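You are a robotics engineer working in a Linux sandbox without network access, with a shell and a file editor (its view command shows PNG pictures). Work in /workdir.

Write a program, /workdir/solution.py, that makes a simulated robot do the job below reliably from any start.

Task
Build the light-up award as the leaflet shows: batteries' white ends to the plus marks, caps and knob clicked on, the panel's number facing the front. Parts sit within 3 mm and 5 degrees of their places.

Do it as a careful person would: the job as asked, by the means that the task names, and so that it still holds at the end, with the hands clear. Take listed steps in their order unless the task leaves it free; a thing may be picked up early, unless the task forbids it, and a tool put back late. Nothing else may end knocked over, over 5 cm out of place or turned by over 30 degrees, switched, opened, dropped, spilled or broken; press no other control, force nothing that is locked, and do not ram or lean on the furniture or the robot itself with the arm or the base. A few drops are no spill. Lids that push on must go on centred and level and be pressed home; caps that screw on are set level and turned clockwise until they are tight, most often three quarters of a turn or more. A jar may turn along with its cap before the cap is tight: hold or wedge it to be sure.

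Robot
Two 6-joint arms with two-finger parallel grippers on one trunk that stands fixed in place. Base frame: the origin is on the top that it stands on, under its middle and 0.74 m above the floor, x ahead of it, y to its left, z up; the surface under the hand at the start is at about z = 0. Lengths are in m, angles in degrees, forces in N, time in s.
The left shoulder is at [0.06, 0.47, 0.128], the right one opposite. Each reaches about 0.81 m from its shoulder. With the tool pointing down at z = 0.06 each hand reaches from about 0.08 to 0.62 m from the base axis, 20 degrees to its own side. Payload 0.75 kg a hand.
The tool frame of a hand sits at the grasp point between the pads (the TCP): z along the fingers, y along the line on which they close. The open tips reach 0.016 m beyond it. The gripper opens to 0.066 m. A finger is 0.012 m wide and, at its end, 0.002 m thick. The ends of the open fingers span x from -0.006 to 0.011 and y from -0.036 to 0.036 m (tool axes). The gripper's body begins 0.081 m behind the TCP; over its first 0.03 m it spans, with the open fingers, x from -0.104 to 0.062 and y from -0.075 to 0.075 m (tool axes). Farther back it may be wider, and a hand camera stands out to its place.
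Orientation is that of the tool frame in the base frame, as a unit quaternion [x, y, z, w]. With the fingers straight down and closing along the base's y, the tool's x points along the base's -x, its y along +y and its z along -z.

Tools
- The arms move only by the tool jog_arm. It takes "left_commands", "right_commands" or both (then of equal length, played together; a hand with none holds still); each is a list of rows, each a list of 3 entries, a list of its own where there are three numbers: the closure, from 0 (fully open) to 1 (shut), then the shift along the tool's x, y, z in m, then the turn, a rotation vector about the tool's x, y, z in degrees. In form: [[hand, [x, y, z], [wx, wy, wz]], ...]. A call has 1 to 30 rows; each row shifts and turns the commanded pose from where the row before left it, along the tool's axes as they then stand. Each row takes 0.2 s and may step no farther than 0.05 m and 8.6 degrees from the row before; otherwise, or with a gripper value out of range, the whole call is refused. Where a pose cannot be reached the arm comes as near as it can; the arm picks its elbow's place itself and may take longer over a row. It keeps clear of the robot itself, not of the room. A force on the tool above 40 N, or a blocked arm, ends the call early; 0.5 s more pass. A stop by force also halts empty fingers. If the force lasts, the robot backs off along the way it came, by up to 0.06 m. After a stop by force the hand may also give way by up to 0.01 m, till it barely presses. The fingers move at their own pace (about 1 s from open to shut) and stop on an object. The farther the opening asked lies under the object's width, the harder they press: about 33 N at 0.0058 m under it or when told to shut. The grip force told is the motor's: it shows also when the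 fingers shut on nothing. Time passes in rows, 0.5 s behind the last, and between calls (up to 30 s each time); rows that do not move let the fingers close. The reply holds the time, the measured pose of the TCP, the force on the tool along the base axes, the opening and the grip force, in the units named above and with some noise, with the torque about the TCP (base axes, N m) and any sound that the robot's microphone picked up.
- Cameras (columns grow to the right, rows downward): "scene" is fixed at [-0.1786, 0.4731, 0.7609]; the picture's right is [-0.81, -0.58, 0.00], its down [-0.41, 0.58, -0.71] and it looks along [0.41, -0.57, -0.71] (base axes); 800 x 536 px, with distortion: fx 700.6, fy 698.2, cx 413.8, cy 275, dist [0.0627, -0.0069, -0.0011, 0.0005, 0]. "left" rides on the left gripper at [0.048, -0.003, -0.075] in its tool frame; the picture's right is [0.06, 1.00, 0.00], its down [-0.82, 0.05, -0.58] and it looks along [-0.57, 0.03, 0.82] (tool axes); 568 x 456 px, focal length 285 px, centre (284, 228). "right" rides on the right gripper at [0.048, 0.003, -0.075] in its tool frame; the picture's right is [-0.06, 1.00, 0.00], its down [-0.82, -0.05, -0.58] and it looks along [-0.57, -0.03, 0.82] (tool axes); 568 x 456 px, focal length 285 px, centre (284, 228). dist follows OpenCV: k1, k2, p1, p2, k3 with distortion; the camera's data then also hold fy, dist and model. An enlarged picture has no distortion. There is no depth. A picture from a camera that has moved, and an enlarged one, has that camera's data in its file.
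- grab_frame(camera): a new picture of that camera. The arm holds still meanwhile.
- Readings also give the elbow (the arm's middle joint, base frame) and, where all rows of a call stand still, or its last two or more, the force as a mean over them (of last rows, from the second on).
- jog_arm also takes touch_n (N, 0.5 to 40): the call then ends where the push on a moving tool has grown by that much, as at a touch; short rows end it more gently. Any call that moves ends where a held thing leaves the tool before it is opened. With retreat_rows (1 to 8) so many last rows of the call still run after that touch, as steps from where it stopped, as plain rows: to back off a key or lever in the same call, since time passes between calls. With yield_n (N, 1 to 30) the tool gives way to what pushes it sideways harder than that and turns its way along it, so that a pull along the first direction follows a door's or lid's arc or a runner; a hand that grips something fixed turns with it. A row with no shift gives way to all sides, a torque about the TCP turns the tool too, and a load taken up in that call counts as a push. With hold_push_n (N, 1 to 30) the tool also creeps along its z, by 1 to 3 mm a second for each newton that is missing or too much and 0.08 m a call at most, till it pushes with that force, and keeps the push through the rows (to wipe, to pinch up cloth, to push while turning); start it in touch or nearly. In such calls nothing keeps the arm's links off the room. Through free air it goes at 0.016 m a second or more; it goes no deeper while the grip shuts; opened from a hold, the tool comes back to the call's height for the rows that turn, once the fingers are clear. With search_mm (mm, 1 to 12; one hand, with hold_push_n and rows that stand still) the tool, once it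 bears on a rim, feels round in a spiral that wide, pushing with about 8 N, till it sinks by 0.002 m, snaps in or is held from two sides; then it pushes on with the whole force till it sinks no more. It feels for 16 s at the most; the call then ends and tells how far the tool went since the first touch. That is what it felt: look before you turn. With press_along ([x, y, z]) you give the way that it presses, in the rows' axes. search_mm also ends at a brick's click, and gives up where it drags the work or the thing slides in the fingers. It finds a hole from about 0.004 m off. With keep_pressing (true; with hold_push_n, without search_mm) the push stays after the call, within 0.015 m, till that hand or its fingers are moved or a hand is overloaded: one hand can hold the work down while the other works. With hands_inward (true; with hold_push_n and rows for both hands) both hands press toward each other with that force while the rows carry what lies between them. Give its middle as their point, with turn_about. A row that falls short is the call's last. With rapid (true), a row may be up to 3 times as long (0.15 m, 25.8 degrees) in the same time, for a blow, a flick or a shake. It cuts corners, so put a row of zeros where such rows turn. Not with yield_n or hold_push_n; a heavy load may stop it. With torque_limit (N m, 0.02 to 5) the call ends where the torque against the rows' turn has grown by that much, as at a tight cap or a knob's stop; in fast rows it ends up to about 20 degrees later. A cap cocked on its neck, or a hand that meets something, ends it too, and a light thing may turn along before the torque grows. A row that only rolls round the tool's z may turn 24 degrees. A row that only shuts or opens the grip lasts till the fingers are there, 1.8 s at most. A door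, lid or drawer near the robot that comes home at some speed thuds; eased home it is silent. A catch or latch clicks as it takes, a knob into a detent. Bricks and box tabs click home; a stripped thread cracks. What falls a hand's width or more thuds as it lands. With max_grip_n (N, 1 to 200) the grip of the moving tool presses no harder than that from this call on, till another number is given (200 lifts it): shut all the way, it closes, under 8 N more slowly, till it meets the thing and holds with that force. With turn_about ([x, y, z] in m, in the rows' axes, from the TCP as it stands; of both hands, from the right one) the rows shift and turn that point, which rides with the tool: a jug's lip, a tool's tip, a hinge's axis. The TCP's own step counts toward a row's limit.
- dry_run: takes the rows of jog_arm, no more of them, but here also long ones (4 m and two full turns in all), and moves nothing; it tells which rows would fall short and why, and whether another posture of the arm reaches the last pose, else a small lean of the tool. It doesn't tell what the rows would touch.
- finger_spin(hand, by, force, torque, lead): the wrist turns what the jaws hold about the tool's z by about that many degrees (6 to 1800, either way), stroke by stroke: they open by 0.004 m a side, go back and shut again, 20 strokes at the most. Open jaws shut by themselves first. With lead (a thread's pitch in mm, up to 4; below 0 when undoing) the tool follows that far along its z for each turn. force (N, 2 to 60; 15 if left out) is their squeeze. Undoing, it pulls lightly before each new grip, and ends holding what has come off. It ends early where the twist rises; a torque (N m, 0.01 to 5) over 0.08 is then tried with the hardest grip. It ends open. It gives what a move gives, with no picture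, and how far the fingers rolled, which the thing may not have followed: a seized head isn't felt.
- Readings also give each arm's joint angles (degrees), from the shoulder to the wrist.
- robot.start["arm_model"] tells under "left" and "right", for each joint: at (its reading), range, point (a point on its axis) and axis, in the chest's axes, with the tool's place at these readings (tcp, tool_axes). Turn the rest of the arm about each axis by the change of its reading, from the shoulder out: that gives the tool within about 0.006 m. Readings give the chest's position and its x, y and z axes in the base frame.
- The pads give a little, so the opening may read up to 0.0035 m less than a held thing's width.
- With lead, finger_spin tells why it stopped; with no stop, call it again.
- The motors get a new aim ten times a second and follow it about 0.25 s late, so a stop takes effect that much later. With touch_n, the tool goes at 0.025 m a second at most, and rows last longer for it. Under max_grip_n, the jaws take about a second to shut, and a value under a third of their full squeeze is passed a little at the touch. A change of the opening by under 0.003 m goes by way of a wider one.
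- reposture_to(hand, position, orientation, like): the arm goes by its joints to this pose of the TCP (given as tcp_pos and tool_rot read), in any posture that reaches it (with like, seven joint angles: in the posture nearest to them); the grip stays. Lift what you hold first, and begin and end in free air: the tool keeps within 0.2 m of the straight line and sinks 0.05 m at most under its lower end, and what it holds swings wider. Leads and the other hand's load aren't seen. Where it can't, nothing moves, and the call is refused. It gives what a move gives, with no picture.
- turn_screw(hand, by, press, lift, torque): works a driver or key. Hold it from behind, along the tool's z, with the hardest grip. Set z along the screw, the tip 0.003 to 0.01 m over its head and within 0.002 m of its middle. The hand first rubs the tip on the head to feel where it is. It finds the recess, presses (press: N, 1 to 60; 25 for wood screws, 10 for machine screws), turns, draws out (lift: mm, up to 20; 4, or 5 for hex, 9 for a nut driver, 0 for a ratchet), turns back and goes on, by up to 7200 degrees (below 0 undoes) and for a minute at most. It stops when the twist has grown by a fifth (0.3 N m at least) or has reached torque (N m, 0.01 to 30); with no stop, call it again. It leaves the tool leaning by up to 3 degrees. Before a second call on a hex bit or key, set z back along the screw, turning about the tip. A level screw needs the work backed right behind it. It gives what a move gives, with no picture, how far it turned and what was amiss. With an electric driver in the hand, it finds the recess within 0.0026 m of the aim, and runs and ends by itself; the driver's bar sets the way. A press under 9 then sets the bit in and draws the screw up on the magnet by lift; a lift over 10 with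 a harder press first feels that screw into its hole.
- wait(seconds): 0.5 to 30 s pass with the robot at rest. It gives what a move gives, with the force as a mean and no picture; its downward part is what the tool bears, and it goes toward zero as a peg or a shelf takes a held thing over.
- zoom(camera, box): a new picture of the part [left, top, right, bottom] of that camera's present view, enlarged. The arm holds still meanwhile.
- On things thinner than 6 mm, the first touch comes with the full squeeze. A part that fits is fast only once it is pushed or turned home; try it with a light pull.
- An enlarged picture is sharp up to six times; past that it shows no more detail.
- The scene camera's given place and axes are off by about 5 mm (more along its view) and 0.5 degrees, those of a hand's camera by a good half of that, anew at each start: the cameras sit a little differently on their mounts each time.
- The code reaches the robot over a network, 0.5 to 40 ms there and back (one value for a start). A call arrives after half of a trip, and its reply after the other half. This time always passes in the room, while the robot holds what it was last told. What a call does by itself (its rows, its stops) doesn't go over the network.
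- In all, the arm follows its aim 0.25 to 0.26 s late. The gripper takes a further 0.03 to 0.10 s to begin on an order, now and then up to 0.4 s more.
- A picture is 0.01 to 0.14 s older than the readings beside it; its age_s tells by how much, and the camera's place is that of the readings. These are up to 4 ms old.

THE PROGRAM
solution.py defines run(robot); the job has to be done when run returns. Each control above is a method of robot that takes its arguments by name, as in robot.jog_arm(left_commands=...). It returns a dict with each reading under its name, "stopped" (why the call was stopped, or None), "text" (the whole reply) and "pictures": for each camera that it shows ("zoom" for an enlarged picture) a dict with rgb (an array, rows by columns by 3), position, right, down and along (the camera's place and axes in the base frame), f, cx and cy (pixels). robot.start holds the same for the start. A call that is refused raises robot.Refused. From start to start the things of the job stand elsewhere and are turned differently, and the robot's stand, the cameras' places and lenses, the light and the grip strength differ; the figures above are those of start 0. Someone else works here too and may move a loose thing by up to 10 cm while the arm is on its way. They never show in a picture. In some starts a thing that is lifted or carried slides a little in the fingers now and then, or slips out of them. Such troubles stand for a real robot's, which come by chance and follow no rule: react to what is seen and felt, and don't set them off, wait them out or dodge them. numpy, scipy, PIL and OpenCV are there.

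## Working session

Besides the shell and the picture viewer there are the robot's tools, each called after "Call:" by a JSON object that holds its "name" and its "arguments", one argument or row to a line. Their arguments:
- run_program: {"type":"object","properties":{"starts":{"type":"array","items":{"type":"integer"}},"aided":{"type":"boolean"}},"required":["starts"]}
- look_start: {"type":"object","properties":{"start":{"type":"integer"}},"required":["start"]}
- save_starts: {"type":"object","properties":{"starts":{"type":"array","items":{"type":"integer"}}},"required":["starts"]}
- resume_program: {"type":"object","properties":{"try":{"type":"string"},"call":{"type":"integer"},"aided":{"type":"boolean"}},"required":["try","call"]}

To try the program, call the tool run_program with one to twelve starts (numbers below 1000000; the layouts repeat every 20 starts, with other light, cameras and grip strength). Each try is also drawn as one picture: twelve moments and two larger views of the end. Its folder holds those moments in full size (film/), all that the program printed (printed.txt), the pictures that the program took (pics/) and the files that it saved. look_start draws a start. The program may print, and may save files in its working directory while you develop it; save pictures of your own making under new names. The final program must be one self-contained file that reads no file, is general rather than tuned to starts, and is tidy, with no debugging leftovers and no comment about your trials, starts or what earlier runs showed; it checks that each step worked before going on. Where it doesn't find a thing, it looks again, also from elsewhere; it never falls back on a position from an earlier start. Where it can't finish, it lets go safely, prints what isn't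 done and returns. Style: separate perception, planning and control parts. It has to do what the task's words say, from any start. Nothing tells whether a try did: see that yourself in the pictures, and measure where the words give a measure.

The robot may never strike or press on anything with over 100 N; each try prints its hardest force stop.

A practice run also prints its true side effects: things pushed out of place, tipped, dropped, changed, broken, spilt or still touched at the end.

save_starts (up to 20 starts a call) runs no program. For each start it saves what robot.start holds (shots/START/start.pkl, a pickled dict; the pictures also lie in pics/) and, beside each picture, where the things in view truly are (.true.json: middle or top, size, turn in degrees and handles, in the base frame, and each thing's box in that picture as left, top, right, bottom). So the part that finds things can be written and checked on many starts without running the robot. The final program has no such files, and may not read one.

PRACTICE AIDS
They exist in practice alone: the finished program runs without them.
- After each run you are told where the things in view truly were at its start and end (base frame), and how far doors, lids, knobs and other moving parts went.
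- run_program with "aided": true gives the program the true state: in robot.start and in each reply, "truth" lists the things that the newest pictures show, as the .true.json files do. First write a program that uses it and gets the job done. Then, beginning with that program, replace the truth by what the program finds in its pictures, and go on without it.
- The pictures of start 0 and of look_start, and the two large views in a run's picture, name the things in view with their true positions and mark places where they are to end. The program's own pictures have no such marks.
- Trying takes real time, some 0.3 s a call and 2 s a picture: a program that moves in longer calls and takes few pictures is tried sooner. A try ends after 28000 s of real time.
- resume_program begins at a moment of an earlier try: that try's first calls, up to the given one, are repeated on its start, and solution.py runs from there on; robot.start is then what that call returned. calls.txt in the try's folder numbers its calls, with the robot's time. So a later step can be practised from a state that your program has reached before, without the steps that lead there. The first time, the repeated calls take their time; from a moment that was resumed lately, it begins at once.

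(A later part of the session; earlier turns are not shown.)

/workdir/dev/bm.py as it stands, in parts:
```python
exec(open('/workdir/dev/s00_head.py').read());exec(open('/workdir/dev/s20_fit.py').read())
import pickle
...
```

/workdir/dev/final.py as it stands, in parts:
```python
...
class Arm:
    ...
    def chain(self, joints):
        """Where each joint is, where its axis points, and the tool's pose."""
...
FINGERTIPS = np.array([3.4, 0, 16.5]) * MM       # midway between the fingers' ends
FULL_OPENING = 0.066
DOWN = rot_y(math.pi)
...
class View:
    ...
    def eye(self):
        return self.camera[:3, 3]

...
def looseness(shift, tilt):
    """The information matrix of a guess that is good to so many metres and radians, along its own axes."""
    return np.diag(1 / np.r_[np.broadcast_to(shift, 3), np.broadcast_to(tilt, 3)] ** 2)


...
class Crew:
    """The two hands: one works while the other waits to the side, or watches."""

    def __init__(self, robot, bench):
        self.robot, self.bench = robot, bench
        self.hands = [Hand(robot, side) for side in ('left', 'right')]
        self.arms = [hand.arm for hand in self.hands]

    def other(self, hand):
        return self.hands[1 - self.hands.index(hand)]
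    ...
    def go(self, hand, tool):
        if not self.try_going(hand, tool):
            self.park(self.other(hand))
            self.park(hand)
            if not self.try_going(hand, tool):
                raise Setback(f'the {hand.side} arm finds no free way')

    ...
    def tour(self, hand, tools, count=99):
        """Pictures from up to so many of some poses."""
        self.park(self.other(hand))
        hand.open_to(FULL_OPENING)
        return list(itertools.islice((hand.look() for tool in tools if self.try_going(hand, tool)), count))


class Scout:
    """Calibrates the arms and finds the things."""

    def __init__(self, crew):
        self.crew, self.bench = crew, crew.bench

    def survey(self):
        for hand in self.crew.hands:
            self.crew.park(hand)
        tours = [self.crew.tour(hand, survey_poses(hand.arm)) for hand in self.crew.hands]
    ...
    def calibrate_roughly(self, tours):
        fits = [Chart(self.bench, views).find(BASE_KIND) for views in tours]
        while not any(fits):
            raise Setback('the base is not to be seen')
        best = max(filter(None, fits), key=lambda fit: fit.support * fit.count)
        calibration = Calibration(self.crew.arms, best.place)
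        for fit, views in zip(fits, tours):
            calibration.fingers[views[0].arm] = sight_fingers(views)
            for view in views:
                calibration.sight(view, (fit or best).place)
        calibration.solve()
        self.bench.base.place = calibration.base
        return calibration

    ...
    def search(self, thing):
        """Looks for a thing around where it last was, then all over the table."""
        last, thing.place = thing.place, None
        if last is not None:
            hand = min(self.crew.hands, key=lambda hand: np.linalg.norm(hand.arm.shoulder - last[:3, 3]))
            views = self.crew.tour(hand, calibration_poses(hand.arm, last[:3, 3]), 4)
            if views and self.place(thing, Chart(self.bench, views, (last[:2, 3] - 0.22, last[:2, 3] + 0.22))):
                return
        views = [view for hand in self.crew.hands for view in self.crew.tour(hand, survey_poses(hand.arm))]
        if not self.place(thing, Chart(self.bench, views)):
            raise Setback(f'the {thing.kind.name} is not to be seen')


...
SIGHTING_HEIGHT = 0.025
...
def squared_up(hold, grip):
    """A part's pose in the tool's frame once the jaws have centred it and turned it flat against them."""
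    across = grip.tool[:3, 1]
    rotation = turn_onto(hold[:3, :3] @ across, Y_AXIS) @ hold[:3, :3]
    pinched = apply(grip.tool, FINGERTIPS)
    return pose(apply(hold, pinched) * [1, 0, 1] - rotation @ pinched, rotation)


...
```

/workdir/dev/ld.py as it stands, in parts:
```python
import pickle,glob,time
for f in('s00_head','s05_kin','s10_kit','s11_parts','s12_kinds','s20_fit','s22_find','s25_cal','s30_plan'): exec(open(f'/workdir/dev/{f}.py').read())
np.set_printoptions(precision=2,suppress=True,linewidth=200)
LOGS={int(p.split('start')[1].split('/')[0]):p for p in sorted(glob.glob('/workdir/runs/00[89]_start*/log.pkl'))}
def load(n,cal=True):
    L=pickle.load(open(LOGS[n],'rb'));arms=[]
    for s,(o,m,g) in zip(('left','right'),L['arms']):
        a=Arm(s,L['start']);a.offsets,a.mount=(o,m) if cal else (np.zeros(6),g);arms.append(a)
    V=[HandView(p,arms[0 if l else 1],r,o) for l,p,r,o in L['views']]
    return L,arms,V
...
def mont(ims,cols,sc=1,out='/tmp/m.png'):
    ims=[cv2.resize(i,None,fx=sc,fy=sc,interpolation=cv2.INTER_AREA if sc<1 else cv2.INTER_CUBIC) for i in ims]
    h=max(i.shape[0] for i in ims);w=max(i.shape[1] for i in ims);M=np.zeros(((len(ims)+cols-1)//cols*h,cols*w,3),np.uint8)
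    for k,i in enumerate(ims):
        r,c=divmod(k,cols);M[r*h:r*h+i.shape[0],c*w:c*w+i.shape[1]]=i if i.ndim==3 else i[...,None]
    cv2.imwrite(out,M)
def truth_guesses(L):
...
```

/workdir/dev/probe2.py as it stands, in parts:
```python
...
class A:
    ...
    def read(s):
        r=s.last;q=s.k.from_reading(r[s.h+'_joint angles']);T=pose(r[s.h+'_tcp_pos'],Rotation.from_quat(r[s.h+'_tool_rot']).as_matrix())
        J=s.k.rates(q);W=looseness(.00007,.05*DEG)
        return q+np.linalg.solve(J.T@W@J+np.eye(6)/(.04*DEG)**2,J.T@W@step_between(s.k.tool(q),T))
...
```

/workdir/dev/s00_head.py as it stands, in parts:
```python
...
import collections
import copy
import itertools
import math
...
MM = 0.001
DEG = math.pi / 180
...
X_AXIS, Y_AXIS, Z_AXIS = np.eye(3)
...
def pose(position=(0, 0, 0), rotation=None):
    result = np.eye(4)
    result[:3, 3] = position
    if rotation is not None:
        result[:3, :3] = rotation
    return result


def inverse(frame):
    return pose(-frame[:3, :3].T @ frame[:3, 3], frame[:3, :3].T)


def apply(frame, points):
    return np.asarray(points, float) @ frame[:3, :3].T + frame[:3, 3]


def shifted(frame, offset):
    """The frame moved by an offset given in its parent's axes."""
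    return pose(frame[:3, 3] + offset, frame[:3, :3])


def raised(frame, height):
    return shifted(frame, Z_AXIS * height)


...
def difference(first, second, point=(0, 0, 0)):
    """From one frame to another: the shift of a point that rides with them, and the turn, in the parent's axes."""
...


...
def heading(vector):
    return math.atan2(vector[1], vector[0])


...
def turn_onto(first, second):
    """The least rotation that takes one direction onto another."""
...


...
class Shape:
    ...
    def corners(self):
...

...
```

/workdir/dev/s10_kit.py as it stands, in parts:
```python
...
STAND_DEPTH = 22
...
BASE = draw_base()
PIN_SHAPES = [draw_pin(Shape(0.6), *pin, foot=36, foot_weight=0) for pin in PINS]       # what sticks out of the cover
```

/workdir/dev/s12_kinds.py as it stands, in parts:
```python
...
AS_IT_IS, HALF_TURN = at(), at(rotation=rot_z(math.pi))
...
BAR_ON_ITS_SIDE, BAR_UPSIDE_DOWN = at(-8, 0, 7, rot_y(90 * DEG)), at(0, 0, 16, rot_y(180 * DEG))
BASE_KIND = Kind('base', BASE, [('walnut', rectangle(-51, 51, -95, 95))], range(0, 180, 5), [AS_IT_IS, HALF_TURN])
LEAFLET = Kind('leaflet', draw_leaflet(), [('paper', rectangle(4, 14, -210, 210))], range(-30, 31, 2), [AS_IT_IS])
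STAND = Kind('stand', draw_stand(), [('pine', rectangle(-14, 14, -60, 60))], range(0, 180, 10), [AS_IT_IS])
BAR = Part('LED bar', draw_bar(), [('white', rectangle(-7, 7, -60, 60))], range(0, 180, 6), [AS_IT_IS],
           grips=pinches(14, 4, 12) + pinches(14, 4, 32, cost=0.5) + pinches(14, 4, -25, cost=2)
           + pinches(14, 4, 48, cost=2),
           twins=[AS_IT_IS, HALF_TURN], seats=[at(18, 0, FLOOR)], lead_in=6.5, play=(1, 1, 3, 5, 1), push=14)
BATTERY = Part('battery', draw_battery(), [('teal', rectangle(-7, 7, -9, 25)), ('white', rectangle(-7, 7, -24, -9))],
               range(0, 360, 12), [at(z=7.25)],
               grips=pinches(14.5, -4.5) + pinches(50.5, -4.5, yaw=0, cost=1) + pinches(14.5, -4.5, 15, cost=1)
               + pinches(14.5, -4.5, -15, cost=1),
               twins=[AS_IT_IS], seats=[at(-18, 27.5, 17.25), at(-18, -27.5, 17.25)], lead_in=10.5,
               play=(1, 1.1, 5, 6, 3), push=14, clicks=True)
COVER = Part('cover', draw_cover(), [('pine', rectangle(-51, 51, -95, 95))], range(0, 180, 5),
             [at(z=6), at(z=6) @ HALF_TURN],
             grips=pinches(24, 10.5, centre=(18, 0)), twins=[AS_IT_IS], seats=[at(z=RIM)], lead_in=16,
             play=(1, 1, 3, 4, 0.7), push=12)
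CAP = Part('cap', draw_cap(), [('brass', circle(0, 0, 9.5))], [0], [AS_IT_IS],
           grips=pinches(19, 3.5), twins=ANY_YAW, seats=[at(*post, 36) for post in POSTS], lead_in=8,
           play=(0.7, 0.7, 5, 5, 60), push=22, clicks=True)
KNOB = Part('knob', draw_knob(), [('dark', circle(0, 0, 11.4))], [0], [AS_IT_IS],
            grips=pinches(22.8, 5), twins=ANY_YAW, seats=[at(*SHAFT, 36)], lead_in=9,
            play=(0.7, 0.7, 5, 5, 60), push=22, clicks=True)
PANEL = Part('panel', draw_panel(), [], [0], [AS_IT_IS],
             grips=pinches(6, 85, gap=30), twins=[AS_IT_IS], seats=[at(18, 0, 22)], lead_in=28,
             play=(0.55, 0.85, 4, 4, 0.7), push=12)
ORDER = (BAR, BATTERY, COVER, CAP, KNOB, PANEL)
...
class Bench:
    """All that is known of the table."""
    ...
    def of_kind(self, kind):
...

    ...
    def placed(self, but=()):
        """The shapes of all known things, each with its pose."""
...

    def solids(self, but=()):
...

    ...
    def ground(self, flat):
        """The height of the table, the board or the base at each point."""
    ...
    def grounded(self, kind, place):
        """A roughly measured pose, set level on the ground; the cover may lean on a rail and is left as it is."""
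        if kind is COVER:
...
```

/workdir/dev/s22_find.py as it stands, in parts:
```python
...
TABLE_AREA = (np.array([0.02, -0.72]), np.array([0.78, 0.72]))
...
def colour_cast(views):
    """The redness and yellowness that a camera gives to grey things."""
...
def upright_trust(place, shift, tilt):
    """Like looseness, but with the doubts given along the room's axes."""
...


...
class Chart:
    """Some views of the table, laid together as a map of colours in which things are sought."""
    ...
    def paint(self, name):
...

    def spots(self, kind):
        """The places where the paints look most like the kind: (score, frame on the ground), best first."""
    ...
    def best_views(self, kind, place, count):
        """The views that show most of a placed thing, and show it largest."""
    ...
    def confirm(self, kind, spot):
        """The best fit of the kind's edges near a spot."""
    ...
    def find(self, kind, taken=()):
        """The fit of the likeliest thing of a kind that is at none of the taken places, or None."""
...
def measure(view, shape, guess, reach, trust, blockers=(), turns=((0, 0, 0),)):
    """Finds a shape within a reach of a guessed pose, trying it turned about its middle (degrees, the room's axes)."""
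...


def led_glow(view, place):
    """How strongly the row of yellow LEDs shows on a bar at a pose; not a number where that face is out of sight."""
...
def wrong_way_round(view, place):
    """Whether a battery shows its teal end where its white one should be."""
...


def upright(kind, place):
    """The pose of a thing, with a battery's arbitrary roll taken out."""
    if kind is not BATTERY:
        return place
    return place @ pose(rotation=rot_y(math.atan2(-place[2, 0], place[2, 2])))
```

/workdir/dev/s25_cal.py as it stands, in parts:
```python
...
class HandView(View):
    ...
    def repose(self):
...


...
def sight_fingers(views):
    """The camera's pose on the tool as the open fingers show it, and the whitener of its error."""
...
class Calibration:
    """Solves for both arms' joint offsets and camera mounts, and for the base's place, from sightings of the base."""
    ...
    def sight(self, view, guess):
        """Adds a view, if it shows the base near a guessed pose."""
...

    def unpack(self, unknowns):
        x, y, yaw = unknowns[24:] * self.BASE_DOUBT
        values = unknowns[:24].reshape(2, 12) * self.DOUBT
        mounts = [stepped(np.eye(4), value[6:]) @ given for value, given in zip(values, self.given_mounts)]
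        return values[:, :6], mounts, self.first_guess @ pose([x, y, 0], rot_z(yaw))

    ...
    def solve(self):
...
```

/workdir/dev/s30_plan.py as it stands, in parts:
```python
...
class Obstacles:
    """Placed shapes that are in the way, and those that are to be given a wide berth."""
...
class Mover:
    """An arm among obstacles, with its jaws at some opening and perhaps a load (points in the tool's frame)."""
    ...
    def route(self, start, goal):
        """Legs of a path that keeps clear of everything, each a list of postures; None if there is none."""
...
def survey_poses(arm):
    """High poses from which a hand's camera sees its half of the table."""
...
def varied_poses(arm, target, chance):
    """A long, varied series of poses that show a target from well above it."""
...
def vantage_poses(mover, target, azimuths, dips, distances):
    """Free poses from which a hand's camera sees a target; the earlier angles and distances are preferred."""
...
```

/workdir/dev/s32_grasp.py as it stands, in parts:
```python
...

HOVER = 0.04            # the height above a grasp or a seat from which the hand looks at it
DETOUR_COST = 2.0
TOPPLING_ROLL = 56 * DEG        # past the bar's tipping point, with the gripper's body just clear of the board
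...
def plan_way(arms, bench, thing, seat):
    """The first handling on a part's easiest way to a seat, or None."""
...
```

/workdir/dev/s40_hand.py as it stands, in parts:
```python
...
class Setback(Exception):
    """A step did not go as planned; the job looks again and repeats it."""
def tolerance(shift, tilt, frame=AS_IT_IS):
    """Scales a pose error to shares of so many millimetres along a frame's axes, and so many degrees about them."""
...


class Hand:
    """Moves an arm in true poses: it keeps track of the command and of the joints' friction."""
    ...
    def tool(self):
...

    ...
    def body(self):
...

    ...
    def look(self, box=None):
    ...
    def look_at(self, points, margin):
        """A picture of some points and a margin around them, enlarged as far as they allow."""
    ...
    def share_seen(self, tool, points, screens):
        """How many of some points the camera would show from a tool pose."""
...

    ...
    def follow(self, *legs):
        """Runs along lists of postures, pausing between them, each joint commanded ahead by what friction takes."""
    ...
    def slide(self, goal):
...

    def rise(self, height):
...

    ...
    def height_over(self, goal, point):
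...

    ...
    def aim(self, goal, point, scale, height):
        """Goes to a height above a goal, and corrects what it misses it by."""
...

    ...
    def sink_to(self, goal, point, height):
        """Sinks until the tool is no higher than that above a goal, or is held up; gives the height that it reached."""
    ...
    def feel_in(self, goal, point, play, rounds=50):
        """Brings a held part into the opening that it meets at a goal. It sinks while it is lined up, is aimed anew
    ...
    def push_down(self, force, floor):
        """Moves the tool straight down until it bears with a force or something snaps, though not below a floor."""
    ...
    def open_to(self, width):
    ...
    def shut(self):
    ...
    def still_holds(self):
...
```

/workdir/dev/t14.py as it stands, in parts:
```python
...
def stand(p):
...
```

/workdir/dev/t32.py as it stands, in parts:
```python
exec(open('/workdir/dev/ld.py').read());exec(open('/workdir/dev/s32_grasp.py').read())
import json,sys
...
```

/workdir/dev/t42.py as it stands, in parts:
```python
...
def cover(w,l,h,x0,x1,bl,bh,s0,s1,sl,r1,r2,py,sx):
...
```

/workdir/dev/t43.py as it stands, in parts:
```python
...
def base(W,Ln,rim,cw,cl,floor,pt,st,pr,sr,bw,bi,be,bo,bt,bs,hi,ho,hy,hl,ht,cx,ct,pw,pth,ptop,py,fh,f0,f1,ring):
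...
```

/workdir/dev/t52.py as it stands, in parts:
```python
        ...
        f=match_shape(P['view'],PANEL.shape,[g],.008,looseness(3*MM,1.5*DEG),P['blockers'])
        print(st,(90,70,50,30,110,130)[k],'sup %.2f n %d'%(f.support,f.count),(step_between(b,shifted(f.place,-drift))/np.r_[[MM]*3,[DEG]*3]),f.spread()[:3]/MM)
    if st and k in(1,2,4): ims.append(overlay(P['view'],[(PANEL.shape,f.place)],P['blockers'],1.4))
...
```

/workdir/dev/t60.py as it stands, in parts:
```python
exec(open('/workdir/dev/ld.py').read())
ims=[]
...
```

```bash
cd /workdir/dev; sed -i 's/math.atan2(-place\[2, 0\], place\[2, 2\])/math.atan2(place[2, 0], place[2, 2])/' s22_find.py
cat > s50_crew.py <<'E'


# ======================================================================================================================
# Control: both arms at the table, getting about and looking around
# ======================================================================================================================

class Crew:
    """The two hands: one works while the other waits to the side, or watches."""

    def __init__(self, robot, bench):
        self.bench = bench
        left, right = self.hands = [Hand(robot, side) for side in ('left', 'right')]
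        left.partner, right.partner = right, left
        self.arms = [hand.arm for hand in self.hands]

    def nearest_first(self, point):
        return sorted(self.hands, key=lambda hand: np.linalg.norm(hand.arm.shoulder - point))

    def mover(self, hand, shunned=()):
        other = hand.partner
        obstacles = Obstacles(self.bench.solids(but=[hand.held, other.held]), [*other.body(), *other.load(), *shunned])
        return Mover(hand.arm, obstacles, hand.width, apply(hand.hold, hand.held.kind.skin) if hand.held else None)

    def try_going(self, hand, tool):
        goal = hand.arm.reach(tool, -2 * DEG)
        legs = goal is not None and self.mover(hand).route(hand.joints, goal)
        if legs:
            hand.follow(*legs)
        return bool(legs)

    def go(self, hand, tool):
        if not self.try_going(hand, tool):
            self.park(hand.partner)
            self.park(hand)
            if not self.try_going(hand, tool):
                raise Setback(f'the {hand.side} arm finds no free way')

    def park(self, hand):
        place = pose([0.27, hand.arm.shoulder[1], 0.28], DOWN)
        if np.linalg.norm(difference(hand.tool, place)[:3]) > 0.04:
            self.try_going(hand, place)

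    def tour(self, hand, tools, count=99):
        """Pictures from up to so many of some poses."""
        self.park(hand.partner)
        if not self.try_going(hand, raised(hand.tool, 0.03 if hand.tool[2, 3] < 0.1 else 0)):
            self.park(hand)
        hand.open_to(FULL_OPENING)
        return list(itertools.islice((hand.look() for tool in tools if self.try_going(hand, tool)), count))

    def view_from(self, hand, points, screens, *angles, shunned=()):
        """Takes a hand to a vantage from which nothing screens some points; False if there is none."""
        poses = vantage_poses(self.mover(hand, shunned), (points.min(axis=0) + points.max(axis=0)) / 2, *angles)
        clear = (tool for tool in poses if hand.share_seen(tool, points, screens) > 0.9)
        return any(self.try_going(hand, tool) for tool in itertools.islice(clear, 8))


class Scout:
    """Calibrates the arms and finds the things."""

    LED_GLOW = 0.03
    BAR_RESTS = (AS_IT_IS, BAR_ON_ITS_SIDE, HALF_TURN @ BAR_ON_ITS_SIDE, BAR_UPSIDE_DOWN)       # the likeliest first

    def __init__(self, crew):
        self.crew, self.bench = crew, crew.bench
        self.chance = np.random.default_rng(0)

    def survey(self):
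        for hand in self.crew.hands:
            self.crew.park(hand)
        tours = [self.crew.tour(hand, survey_poses(hand.arm)) for hand in self.crew.hands]
        for hand, views in zip(self.crew.hands, tours):
            self.bench.casts[hand.side] = colour_cast(views)
        calibration = self.calibrate_roughly(tours)
        views = tours[0] + tours[1]
        self.place_fixtures(views)
        for hand in self.crew.hands[::-1]:
            for count in (2, 5, 3, 3):
                if calibration.count(hand.arm) < 6 or count in (2, 5):
                    for view in self.look_over(hand, self.bench.base.place[:3, 3], count):
                        calibration.sight(view, calibration.base)
                        views.append(view)
                    calibration.solve()
        self.bench.base.place = calibration.base
        self.place_fixtures(views)
        self.place_parts(self.bench.parts, Chart(self.bench, views))

    def look_over(self, hand, target, count):
        return self.crew.tour(hand, varied_poses(hand.arm, target, self.chance), count)

    def calibrate_roughly(self, tours):
        for _ in range(3):
            fits = [Chart(self.bench, views).find(BASE_KIND) for views in tours]
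            if any(fits):
                break
            for hand, views in zip(self.crew.hands, tours):
                views += self.look_over(hand, np.mean(TABLE_AREA, axis=0) @ np.eye(2, 3) * 0.75, 4)
        else:
            raise Setback('the base is not to be seen')
        best = max(filter(None, fits), key=lambda fit: fit.support * fit.count)
        calibration = Calibration(self.crew.arms, best.place)
        for fit, views in zip(fits, tours):
            calibration.fingers[views[0].arm] = sight_fingers(views)
            for view in views:
                calibration.sight(view, (fit or best).place)
        calibration.solve()
        self.bench.base.place = calibration.base
        return calibration

    def place_fixtures(self, views):
        for view in views:
            view.repose()
        self.bench.leaflet.place = None
        for thing in (self.bench.leaflet, self.bench.stand):
            self.place(thing, Chart(self.bench, views))
        self.bench.of_kind(PANEL)[0].place = self.bench.stand.place

    def place(self, thing, chart):
        taken = [other.place for other in self.bench.of_kind(thing.kind) if other is not thing and other.sure]
        fit = chart.find(thing.kind, taken)
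        thing.sure = fit is not None
        if fit:
            thing.place = self.bench.grounded(thing.kind, fit.place)

    def place_parts(self, parts, chart):
        for thing in parts:
            if thing.kind is PANEL:
                self.place(self.bench.stand, chart)
                thing.place, thing.sure = self.bench.stand.place, self.bench.stand.sure
            else:
                self.place(thing, chart)
        for thing in parts:
            if thing.kind is BAR and thing.sure:
                self.find_leds(thing, chart.best_views(BAR, thing.place, 5))

    def search(self, thing):
        """Looks for a part around where it was last seen, then all over the table."""
        if thing.place is not None:
            last = thing.place[:3, 3]
            views = self.look_over(self.crew.nearest_first(last)[0], last, 4)
            self.place_parts([thing], Chart(self.bench, views, (last[:2] - 0.2, last[:2] + 0.2)))
        if not thing.sure:
            views = []
            for hand in self.crew.hands:
                aside = self.chance.uniform([-0.03, -0.04, 0], [0.03, 0.04, 0.03])
                views += self.crew.tour(hand, [shifted(tool, aside) for tool in survey_poses(hand.arm)])
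            self.place_parts([thing], Chart(self.bench, views))
        if not thing.sure:
            raise Setback(f'the {thing.kind.name} is not to be seen')

    def find_leds(self, bar, views):
        """Finds out which way up the bar lies: by the face that shows its LEDs, or else by those that show none."""
        glows, bar.sure = np.full(len(self.BAR_RESTS), math.nan), False
        for view in itertools.chain(views, self.looks_around(bar)):
            fit = measure(view, BAR.shape, bar.place, 12 * MM, looseness([0.01, 0.01, 0.003], 2 * DEG))
            if fit.support > 0.4:
                glows = np.fmax(glows, [led_glow(view, fit.place @ rest) for rest in self.BAR_RESTS])
            if (glows > self.LED_GLOW).any():
                break
        likeliest = np.where(np.isnan(glows), self.LED_GLOW, glows).argmax()
        bar.place, bar.sure = bar.place @ self.BAR_RESTS[likeliest], True

    def looks_around(self, bar):
        """Close pictures of the bar's top and of both its sides, as far as a hand can get them."""
        points, across = apply(bar.place, BAR.skin), heading(bar.place[:3, 0])
        for side, dips in ((0, (45, 55, 35)), (180, (45, 55, 35)), (90, (80, 70))):
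            azimuths = across + (side + np.array([0, -20, 20, -35, 35])) * DEG
            for hand in self.crew.nearest_first(bar.place[:3, 3]):
                self.crew.park(hand.partner)
                if self.crew.view_from(hand, points, self.bench.placed(but=[bar]), azimuths, np.array(dips) * DEG,
                                       (0.2, 0.27)):
                    yield hand.look_at(points, 0.025)
                    break
E
cat > s55_gauge.py <<'E'


# ======================================================================================================================
# Perception at work: measuring a part in the fingers, and its seat
# ======================================================================================================================

def weigh_up(hand):
    """Measures how the held part sits between the fingers, where it may have slid or turned."""
    shape, place = hand.load()[0]
    axes = np.kron(np.eye(2), hand.hold[:3, :3])
    best = None
    for reach, swings in ((4, (0,)), (12, (0, -6, 6, -14, 14, -24, 24))):
        view = hand.look_at(apply(place, shape.corners()), (reach + 2) * MM)
        trust = axes.T @ looseness(np.array([reach / 2, 1, reach / 2]) * MM, np.array([1, reach, 1]) * DEG) @ axes
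        fit = measure(view, shape, view.tool @ hand.hold, reach * MM, trust, turns=np.outer(swings, view.tool[:3, 1]))
        if best is None or fit.support > best[0] + 0.05:
            best = fit.support, inverse(view.tool) @ fit.place
        if best[0] > 0.78:
            break
    if best[0] < 0.5:
        raise Setback(f'the {hand.held.kind.name} does not sit in the fingers as it should')
    hand.hold = best[1]


class Gauge:
    """Measures a held part and its seat with the holding hand's own camera, so that the arm's errors drop out."""

    def __init__(self, crew, hand, kind, seat):
        self.crew, self.bench, self.hand, self.kind = crew, crew.bench, hand, kind
        self.base = self.bench.base.place       # as this hand's readings have it
        self.seat = self.aimed = seat           # in the base's frame: as drawn, and as seen

    def entry(self):
        """The tool's pose when the part first meets its seat."""
        return self.base @ raised(self.aimed, self.kind.lead_in) @ inverse(self.hand.hold)

    def foot(self):
        return apply(self.hand.hold, self.kind.foot)

    def built_in(self, *kinds):
        return [(thing.kind.shape, self.base @ thing.seat) for thing in self.bench.parts
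                if thing.seat is not None and thing.kind in kinds]

    def sight_from_above(self):
        weigh_up(self.hand)
        if self.kind is not COVER:      # it hides the base, which was therefore sighted with the empty hand
            self.sight_base()
        if self.kind in (CAP, KNOB):
            self.sight_pin()

    def sight_from_near(self):
        weigh_up(self.hand)
        if self.kind in (BAR, BATTERY):
            self.sight_base()

    def find_base(self, view, guess, reach, trust, blockers):
        """The base's pose by its own edges or, once that is on, by those of the cover."""
        if self.bench.covered:
            shape, offset = COVER.shape, COVER.seats[0]
            screens = self.built_in(CAP, KNOB) + [(pin, self.base) for pin in PIN_SHAPES]
        else:
            shape, offset, screens = BASE, AS_IT_IS, self.built_in(BAR, BATTERY)
        screens = [(other, guess @ inverse(self.base) @ place) for other, place in screens]
        for scale in (1, 2.5):
            fit = measure(view, shape, guess @ offset, scale * reach, trust / scale ** 2, screens + blockers)
            if fit.support > 0.6:
                break
        if fit.support < 0.45 or fit.count < 30:
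            raise Setback('the base is not where it should be')
        return fit.place @ inverse(offset)

    def sight_base(self):
        view = self.hand.look()
        self.base = self.find_base(view, self.base, 6 * MM, looseness(2 * MM, 0.7 * DEG), self.hand.load())
        return view

    def sight_pin(self):
        """Aims at the pin itself: the cover, by which the base was found, has some play around the pins."""
        pin = min(PIN_SHAPES, key=lambda pin: np.linalg.norm(pin.corners().mean(axis=0) - self.seat[:3, 3]))
        view = self.hand.look_at(apply(self.base, pin.corners()), 8 * MM)
        fit = measure(view, pin, self.base, 2.5 * MM, looseness(np.array([1, 1, 0.15]) * MM, 0.01 * DEG),
                      self.hand.load())
        if fit.support > 0.5 and fit.count > 10:
            self.aimed = inverse(self.base) @ fit.place @ self.seat

    def sight_part(self):
        """Where the part is in the base's frame once it has been let go; None unless that is near its seat."""
        view = self.hand.look() if self.kind is COVER else self.sight_base()
        screens = [(BASE, self.base)] if self.kind in (BAR, BATTERY) else []
        fits = [measure(view, self.kind.shape, self.base @ raised(self.aimed, height), 6 * MM,
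                        looseness(3 * MM, 3 * DEG), screens) for height in (0, self.kind.lead_in)]
        fit = fits[fits[1].support > fits[0].support + 0.05]
        return inverse(self.base) @ fit.place if fit.support > 0.55 else None


class Onlooker(Gauge):
    """The hand that holds the panel sees it only edge-on, so the other hand's camera measures it against the cover."""

    AZIMUTHS = np.array([67, 59, 74, 52, 110]) * DEG        # from the front: each shows both the face and the edge
    DIPS = np.array([28, 21, 36, 45]) * DEG
    DISTANCES = (0.22, 0.26, 0.19, 0.31)

    def __init__(self, *job):
        super().__init__(*job)
        self.watcher, self.seen_base, self.watching = self.hand.partner, self.base, False

    def outline(self, height):
        """Points on the cover, and on the panel at a height above its seat."""
        return np.vstack([apply(self.seen_base @ COVER.seats[0], COVER.shape.corners()),
                          apply(self.seen_base @ raised(self.seat, height), PANEL.shape.corners())])

    def take_vantage(self):
        lowered = [(shape, raised(place, -self.kind.lead_in - SIGHTING_HEIGHT)) for shape, place in self.hand.body()]
        azimuths = heading(self.base[:3, 0]) - np.sign(self.watcher.arm.shoulder[1]) * self.AZIMUTHS
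        self.watcher.open_to(FULL_OPENING)
        self.watching = self.crew.view_from(self.watcher, self.outline(self.kind.lead_in), self.bench.screens(),
                                            azimuths, self.DIPS, self.DISTANCES, shunned=lowered)
        if not self.watching:
            raise Setback('the other hand finds no place from which to watch the panel')

    def watch(self, guess, reach):
        """The panel's fit near a guessed pose, both in the base's frame."""
        if not self.watching:
            self.take_vantage()
        view = self.watcher.look_at(self.outline(guess[2, 3] - self.seat[2, 3]), 0.02)
        self.seen_base = self.find_base(view, self.seen_base, 0.012, looseness(8 * MM, 1.5 * DEG), self.hand.body())
        screens = [(shape, self.seen_base @ inverse(self.base) @ place) for shape, place in self.hand.body()]
        screens.append((COVER.shape, self.seen_base @ COVER.seats[0]))
        swings = np.outer((0, -3, 3, -7, 7, -12, 12), self.seen_base[:3, 0])
        fit = measure(view, PANEL.shape, self.seen_base @ guess, reach, looseness(reach / 2, 2 * DEG), screens, swings)
        fit.place = inverse(self.seen_base) @ fit.place
        return fit

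    def sight_held(self, reach):
        fit = self.watch(inverse(self.base) @ self.hand.tool @ self.hand.hold, reach)
        if fit.support < 0.45:
            raise Setback('the panel does not sit in the fingers as it should')
        self.hand.hold = inverse(self.hand.tool) @ self.base @ fit.place

    def sight_from_above(self):
        self.sight_held(14 * MM)

    def sight_from_near(self):
        self.sight_held(4 * MM)

    def sight_part(self):
        fit = self.watch(self.seat, 14 * MM)
        return fit.place if fit.support > 0.45 else None
E
cat > s60_job.py <<'E'


# ======================================================================================================================
# The job
# ======================================================================================================================

TRIES = 8       # handlings and setbacks for one part
DITHERS = ((0, 0), (0, 0), (0.8, 0), (-0.8, 0), (0, 0.8), (0, -0.8))        # shares of the play, one for each approach


def squared_up(hold, grip):
    """A part's pose in the tool's frame once the jaws have centred it and turned it flat against them."""
    across = grip.tool[:3, 1]
    rotation = turn_onto(hold[:3, :3] @ across, Y_AXIS) @ hold[:3, :3]
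    pinched = apply(grip.tool, FINGERTIPS)
    return pose(apply(hold, pinched) * [1, 0, 1] - rotation @ pinched, rotation)


def sits_in(kind, seat, place):
    """Whether a part at a place is down in a seat, within what the seat's play and the camera's error explain."""
    heights = apply(place, kind.skin)[:, 2] - apply(seat, kind.skin)[:, 2]
    return np.linalg.norm(difference(seat, place, kind.middle)[:2]) < 4.5 * MM and heights.max() < 4 * MM


class Builder:
    """Takes the leaflet's steps in their order, and repeats one that did not work."""

    def __init__(self, robot):
        self.bench = Bench()
        self.crew = Crew(robot, self.bench)
        self.scout = Scout(self.crew)

    def build(self):
        self.persist('finding the kit', self.find_kit)
        for kind in ORDER:
            for seat in kind.seats:
                self.persist(f'fitting the {kind.name}', self.advance, kind, seat)

    def persist(self, title, step, *arguments):
        for _ in range(TRIES):
            try:
                self.free_hands()
                if step(*arguments):
                    return
            except Setback as setback:
                print(f'While {title}, {setback}.')
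        raise Setback(f'{title} did not work')

    def find_kit(self):
        self.scout.survey()
        return True

    def advance(self, kind, seat):
        """Brings a loose part one handling nearer to a seat; True once it is built in."""
        loose = [thing for thing in self.bench.of_kind(kind) if thing.seat is None]
        for thing in loose:
            if not thing.sure:
                self.scout.search(thing)
        ways = [(plan_way(self.crew.arms, self.bench, thing, self.bench.base.place @ seat), thing) for thing in loose]
        handling, thing = min(ways, key=lambda way: way[0].cost if way[0] else math.inf)
        if handling is None:
            thing.sure = False
            raise Setback('no hand can get at it')
        hand = self.crew.hands[self.crew.arms.index(handling.arm)]
        self.crew.park(hand.partner)
        gauge = (Onlooker if kind is PANEL else Gauge)(self.crew, hand, kind,
                                                       inverse(self.bench.base.place) @ handling.goal)
        if kind is COVER and handling.final:
            self.crew.go(hand, raised(handling.goal @ handling.grip.tool, kind.lead_in + SIGHTING_HEIGHT))
            hand.open_to(FULL_OPENING)
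            gauge.sight_base()
        self.pick(hand, thing, handling)
        if handling.final:
            self.insert(hand, thing, gauge)
        else:
            self.set_down(hand, handling.goal @ inverse(hand.hold))
        return handling.final

    # ---- taking a part, and putting it down

    def sight_loose(self, hand, thing, grip):
        """Hovers over a loose part until it is seen to lie right under the fingers."""
        kind = thing.kind
        shape = STAND.shape if kind is PANEL else kind.shape
        yaws = np.outer((0,) if kind in (CAP, KNOB) else (0, -5, 5), Z_AXIS)
        for _ in range(3):
            self.crew.go(hand, raised(thing.place @ grip.tool, HOVER))
            view = hand.look_at(apply(thing.place, shape.corners()), 16 * MM)
            trust = upright_trust(thing.place, [0.01, 0.01, 0.003], np.array([1.5, 1.5, 6]) * DEG)
            fit = measure(view, shape, thing.place, 13 * MM, trust, self.bench.placed([thing, self.bench.stand]), yaws)
            if fit.support < 0.55:
                thing.sure = False
                raise Setback('it is no longer where it was seen')
            shift, thing.place = difference(thing.place, fit.place, kind.middle), upright(kind, fit.place)
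            if kind is BATTERY and wrong_way_round(view, thing.place):
                thing.place = thing.place @ HALF_TURN
                raise Setback('it lies the other way round')
            if np.linalg.norm(shift[:3]) < 6 * MM and np.linalg.norm(shift[3:]) < 6 * DEG:
                break

    def pick(self, hand, thing, handling):
        grip, thing.place = handling.grip, handling.start
        hand.open_to(grip.taking)
        self.sight_loose(hand, thing, grip)
        goal = thing.place @ grip.tool
        hand.slide(raised(goal, 0.02))
        hand.aim(goal, FINGERTIPS, tolerance((1.8, 1.8, 4), 2.5), 3 * MM)
        if hand.sink_to(goal, FINGERTIPS, 1 * MM) < 4 * MM:
            hand.shut()
        if abs(hand.width + 1.5 * MM - grip.width) > 3.5 * MM:
            hand.open_to(grip.taking)
            hand.rise(HOVER)
            raise Setback('the fingers did not get it')
        hand.held, hand.grip, hand.taken_at = thing, grip, hand.tool
        hand.hold = squared_up(inverse(hand.tool) @ thing.place, grip)
        if thing.kind is PANEL:
            hand.rise(HOVER)
        else:
            hand.rise(SIGHTING_HEIGHT)
            weigh_up(hand)

    def set_down(self, hand, goal):
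        """Lowers the held part, with the tool at a goal, until it touches; the fingers leave it lengthwise."""
        thing = hand.held
        rim = raised(goal, STAND_DEPTH * MM * (thing.kind is PANEL))
        self.crew.go(hand, raised(rim, SIGHTING_HEIGHT))
        hand.aim(rim, FINGERTIPS, tolerance(4, 1.5), 6 * MM)
        if thing.kind is PANEL:
            hand.feel_in(rim, apply(hand.hold, PANEL.foot), tolerance((1, 2, 50), 4, thing.place))
        hand.push_down(hand.TOUCH, goal[2, 3] - 15 * MM)
        if thing.kind is not PANEL:
            thing.place, thing.sure = upright(thing.kind, hand.tool @ hand.hold), thing.kind is not BAR
        hand.open_to(hand.grip.leaving)
        hand.slide(hand.tool @ pose([0, 0, -HOVER]))

    def free_hands(self):
        """Puts back what a hand still holds after a setback, and notes where anything fell that it lost."""
        for hand in self.crew.hands:
            if hand.held and hand.still_holds():
                self.set_down(hand, hand.taken_at)
            elif hand.held:
                self.write_off(hand.held, hand.tool @ hand.hold)
                hand.open_to(hand.grip.taking)

    def write_off(self, thing, near):
        """Notes that a part has to be sought, under a pose; the panel can be taken only from its stand."""
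        thing.sure = False
        if thing.kind is not PANEL:
            thing.place = pose([*near[:2, 3], self.bench.ground(near[:2, 3])], near[:3, :3])

    # ---- building a part in

    def insert(self, hand, thing, gauge):
        kind, snaps = thing.kind, hand.snaps
        self.crew.go(hand, raised(gauge.entry(), SIGHTING_HEIGHT))
        for dither in DITHERS:
            try:
                if self.approach(hand, gauge, gauge.base[:3, :2] @ np.multiply(dither, kind.play[:2]) * MM):
                    break
            except Setback as setback:
                print(f'While bringing in the {kind.name}, {setback}.')
                if not hand.still_holds():
                    break
            hand.rise(SIGHTING_HEIGHT - hand.height_over(gauge.entry(), gauge.foot()))
        else:
            raise Setback('it does not go in')
        self.write_off(thing, hand.tool @ hand.hold)
        hand.open_to(hand.grip.leaving)
        hand.rise(HOVER)
        self.verify(hand, thing, gauge, snaps)

    def approach(self, hand, gauge, aside):
        """One try at bringing the held part down into its seat and pushing it home."""
        kind = gauge.kind
        for _ in range(3):
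            gauge.sight_from_above()
            if np.linalg.norm(tolerance(8, 4) @ difference(hand.tool, raised(gauge.entry(), SIGHTING_HEIGHT))) < 1:
                break
            hand.slide(raised(gauge.entry(), SIGHTING_HEIGHT))
        hand.aim(gauge.entry(), gauge.foot(), tolerance((1.5, 1.5, 4), (1, 1, min(kind.play[4], 20) + 0.3)), 10 * MM)
        hand.sink_to(gauge.entry(), gauge.foot(), 7 * MM)
        gauge.sight_from_near()
        entry, foot = shifted(gauge.entry(), aside), gauge.foot()
        if not hand.feel_in(entry, foot, tolerance((*kind.play[:2], 100), kind.play[2:], gauge.base)):
            return False
        hand.push_down(kind.push, entry[2, 3] - kind.lead_in - 8 * MM)
        return hand.height_over(entry, foot) < 4 * MM - kind.lead_in

    def verify(self, hand, thing, gauge, snaps):
        """Looks whether a part that was let go sits in its seat, and presses one home that has not snapped in."""
        kind = thing.kind
        place = gauge.sight_part()
        if kind.clicks and hand.snaps == snaps and place is not None \
                and np.linalg.norm(place[:2, 3] - gauge.aimed[:2, 3]) < 4.5 * MM:
            self.press(hand, gauge)
            place = gauge.sight_part()
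        if place is None:
            raise Setback('it is not to be seen in its seat')
        thing.place, thing.sure = upright(kind, self.bench.base.place @ place), True
        if not sits_in(kind, gauge.aimed, place):
            raise Setback('it is not down in its seat')
        thing.place, thing.seat = self.bench.base.place @ gauge.seat, gauge.seat

    def press(self, hand, gauge):
        """Presses on the top of a part with the shut fingers."""
        goal = pose(apply(gauge.base @ gauge.aimed, gauge.kind.top), hand.tool[:3, :3]) @ pose(-FINGERTIPS)
        hand.shut()
        hand.aim(goal, FINGERTIPS, tolerance((1.5, 1.5, 4), 10), 12 * MM)
        hand.push_down(gauge.kind.push + 10, goal[2, 3] - 6 * MM)
        hand.rise(HOVER)
        hand.open_to(hand.grip.taking)

    # ---- the end

    def stand_clear(self):
        """Lets go of anything still held, at worst on what lies under it, and takes both hands out of the way."""
        with contextlib.suppress(Setback):
            self.free_hands()
        for hand in sorted(self.crew.hands, key=lambda hand: hand.tool[2, 3]):
            with contextlib.suppress(Setback):
                if hand.held:
                    hand.push_down(hand.TOUCH, 0.0)
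                    hand.open_to(hand.grip.taking)
                self.crew.park(hand)

    def undone(self):
        return [thing.kind.name for thing in self.bench.parts if thing.seat is None]


def run(robot):
    builder = Builder(robot)
    try:
        builder.build()
    except (Setback, robot.Refused) as trouble:
        print(f'Giving up: {trouble}.')
    builder.stand_clear()
    print(f"Not built in: {', '.join(builder.undone())}." if builder.undone() else 'The award is built.')
E
python - <<'E'
def sub(f,a,b):
    f='/workdir/dev/'+f;s=open(f).read();assert s.count(a)==1,(f,a,s.count(a));open(f,'w').write(s.replace(a,b))
sub('s00_head.py','import copy\n','import contextlib\nimport copy\n')
sub('s32_grasp.py',"HOVER = 0.04            # the height above a grasp or a seat from which the hand looks at it\n","HOVER = 0.04                    # the height above a grasp from which the hand looks at a part\nSIGHTING_HEIGHT = 0.025         # the height above a seat's rim from which a held part is measured against it\n")
sub('s25_cal.py','''    def unpack(self''','''    def count(self, arm):
        return sum(self.arms[sighting[0]] is arm for sighting in self.sightings)

    def unpack(self''')
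sub('s50_crew.py',"np.mean(TABLE_AREA, axis=0) @ np.eye(2, 3) * 0.75","self.chance.uniform([0.2, -0.15, 0], [0.4, 0.15, 0])")
E
cat > t61.py <<'E'
exec(open('/workdir/dev/ld.py').read())
RESTS=(AS_IT_IS, BAR_ON_ITS_SIDE, HALF_TURN @ BAR_ON_ITS_SIDE, BAR_UPSIDE_DOWN)
for n in LOGS:
    L,arms,V=load(n);b=Bench();b.base.place=L['base']
    for a in arms: b.casts[a.side]=colour_cast([v for v in V if v.arm is a][:8])
    f=Chart(b,V).find(LEAFLET);b.leaflet.place=b.grounded(LEAFLET,f.place);C=Chart(b,V)
    f=C.find(BAR)
    if not f: print(n,'NOT FOUND');continue
    p=b.grounded(BAR,f.place);print(n,'sup %.2f'%f.support,p[:3,3],end=' | ')
    for v in C.best_views(BAR,p,5):
        g=measure(v,BAR.shape,p,12*MM,looseness([.01,.01,.003],2*DEG))
        print('%.2f'%g.support,' '.join('%3.0f'%(1000*led_glow(v,g.place@r)) for r in RESTS[:3]).replace('nan','  -'),end=' | ')
    tk=[]
    for k in range(2):
        f=C.find(BATTERY,tk)
        if f: tk.append(f.place);v=C.best_views(BATTERY,f.place,1)[0];g=measure(v,BATTERY.shape,f.place,.01,looseness(.005,2*DEG));u=upright(BATTERY,g.place);print(int(wrong_way_round(v,u)),int(wrong_way_round(v,u@HALF_TURN)),end=',')
    print()
E
python t61.py
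```

```text
106 NOT FOUND
100 sup 0.85 [ 0.34 -0.02  0.01] | 0.85  53   -   - | 0.43  11   -   - | 0.84  84   -   - | 0.54   4   -   - | 0.87  80   4   - | 0 1,0 1,
101 sup 0.73 [0.28 0.21 0.01] | 0.68  29   -   - | 0.73  35   -   - | 0.55  34   -   0 | 0.60  37   0   - | 0.49  22   -   - | 0 1,0 1,
103 sup 0.74 [0.37 0.06 0.01] | 0.74  63   -   - | 0.76  61   -   - | 0.55   1   -   - | 0.75  34   -   - | 0.77  58   -   - | 0 1,0 1,
104 sup 0.88 [ 0.34 -0.08  0.01] | 0.63  12   -   - | 0.88  84   -   - | 0.91  82   0   - | 0.77  79   -   - | 0.91 121   0   - | 0 1,0 1,
108 NOT FOUND
109 sup 0.76 [0.42 0.42 0.01] | 0.76  51   -   - | 0.64  35   -   - | 0.61  27   1   - | 0.66  31   -   - | 0.55  42   -   0 | 0 1,0 1,
112 NOT FOUND
115 sup 0.96 [0.36 0.1  0.01] | 0.96  67   -   - | 0.79  59   -   - | 0.80  59   -   1 | 0.66  46   -   - | 0.69  50   -   1 | 0 1,0 1,
117 NOT FOUND
118 sup 0.88 [ 0.5  -0.1   0.01] | 0.87 121   -   - | 0.57  41   -   1 | 0.67  48   -   1 | 0.58  36   -   0 | 0.63  32   -   1 | 0 1,0 1,
```

```bash
cd /workdir/dev; cat > t62.py <<'E'
exec(open('/workdir/dev/ld.py').read())
ims=[]
for n in (106,108,112,117):
    L,arms,V=load(n);b=Bench();b.base.place=L['base']
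    for a in arms: b.casts[a.side]=colour_cast([v for v in V if v.arm is a][:8])
    f=Chart(b,V).find(LEAFLET);b.leaflet.place=b.grounded(LEAFLET,f.place);C=Chart(b,V)
    g=[g for _,k,g in truth_guesses(L) if k is BAR][0][0];c=apply(g,BAR.middle);print(n,c,[t for t in L['truth'] if t['name']=='led bar'][0])
    for s,p in itertools.islice(C.spots(BAR),5):
        d=np.linalg.norm(p[:2,3]-c[:2])*1e3;print('  %.2f d %.0f'%(s,d),p[:3,3],end=' ')
        for rests in([AS_IT_IS],[BAR_ON_ITS_SIDE,HALF_TURN@BAR_ON_ITS_SIDE]):
            BAR.rests=rests;f=C.confirm(BAR,p);print('%.2f/%d'%(f.support,f.count) if f else None,end=' ')
        print();BAR.rests=[AS_IT_IS]
    im=(C.paint('white')[::-1,::-1]*255).astype(np.uint8);ims.append(cv2.cvtColor(im,cv2.COLOR_GRAY2BGR))
mont(ims,2,.8)
E
python t62.py
```

```text
106 [0.58 0.21 0.01] {'name': 'led bar', 'centre': [0.574, 0.209, 0.007], 'size': [0.12, 0.014, 0.016], 'yaw': 77.0, 'tilt': 90, 'foot_top_z': [0.0, 0.014]}
  0.32 d 1 [0.58 0.21 0.  ] 0.45/250 0.71/127 
  0.23 d 37 [0.59 0.25 0.  ] 0.33/250 0.62/127 
  0.18 d 37 [0.57 0.17 0.  ] 0.44/250 0.68/127 
  0.14 d 74 [0.6  0.28 0.  ] 0.24/247 0.24/247 
  0.13 d 415 [ 0.24 -0.03  0.01] 0.14/282 0.71/248 
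108 [0.19 0.24 0.01] {'name': 'led bar', 'centre': [0.184, 0.238, 0.007], 'size': [0.12, 0.014, 0.016], 'yaw': 67.0, 'tilt': 90, 'foot_top_z': [0.0, 0.014]}
  0.87 d 2 [0.19 0.24 0.  ] 0.40/276 0.73/286 
  0.56 d 38 [0.17 0.21 0.  ] 0.29/274 0.58/286 
  0.54 d 35 [0.2  0.27 0.  ] 0.34/269 0.73/239 
  0.29 d 75 [0.16 0.17 0.  ] 0.21/282 0.36/280 
  0.27 d 72 [0.21 0.31 0.  ] 0.26/286 0.55/239 
112 [0.14 0.26 0.01] {'name': 'led bar', 'centre': [0.143, 0.256, 0.007], 'size': [0.12, 0.014, 0.016], 'yaw': -96.0, 'tilt': 90, 'foot_top_z': [0.0, 0.014]}
  0.93 d 3 [0.14 0.25 0.  ] 0.36/264 0.82/249 
  0.59 d 36 [0.14 0.29 0.  ] 0.43/286 0.66/249 
  0.57 d 41 [0.13 0.22 0.  ] 0.35/244 0.59/242 
  0.29 d 78 [0.13 0.18 0.  ] 0.18/280 0.39/241 
  0.29 d 74 [0.14 0.33 0.  ] 0.45/282 0.49/249 
117 [0.43 0.3  0.02] {'name': 'led bar', 'centre': [0.426, 0.295, 0.023], 'size': [0.12, 0.014, 0.016], 'yaw': 82.0, 'tilt': 0, 'foot_top_z': [0.015, 0.031]}
  0.40 d 8 [0.43 0.3  0.01] 0.53/247 0.62/130 
  0.33 d 43 [0.44 0.34 0.01] 0.39/232 0.40/172 
  0.24 d 499 [0.77 0.66 0.  ] 0.00/247 0.00/120 
  0.19 d 30 [0.43 0.27 0.01] 0.46/250 0.61/128 
  0.18 d 466 [0.77 0.61 0.  ] 0.00/248 0.00/127 
```

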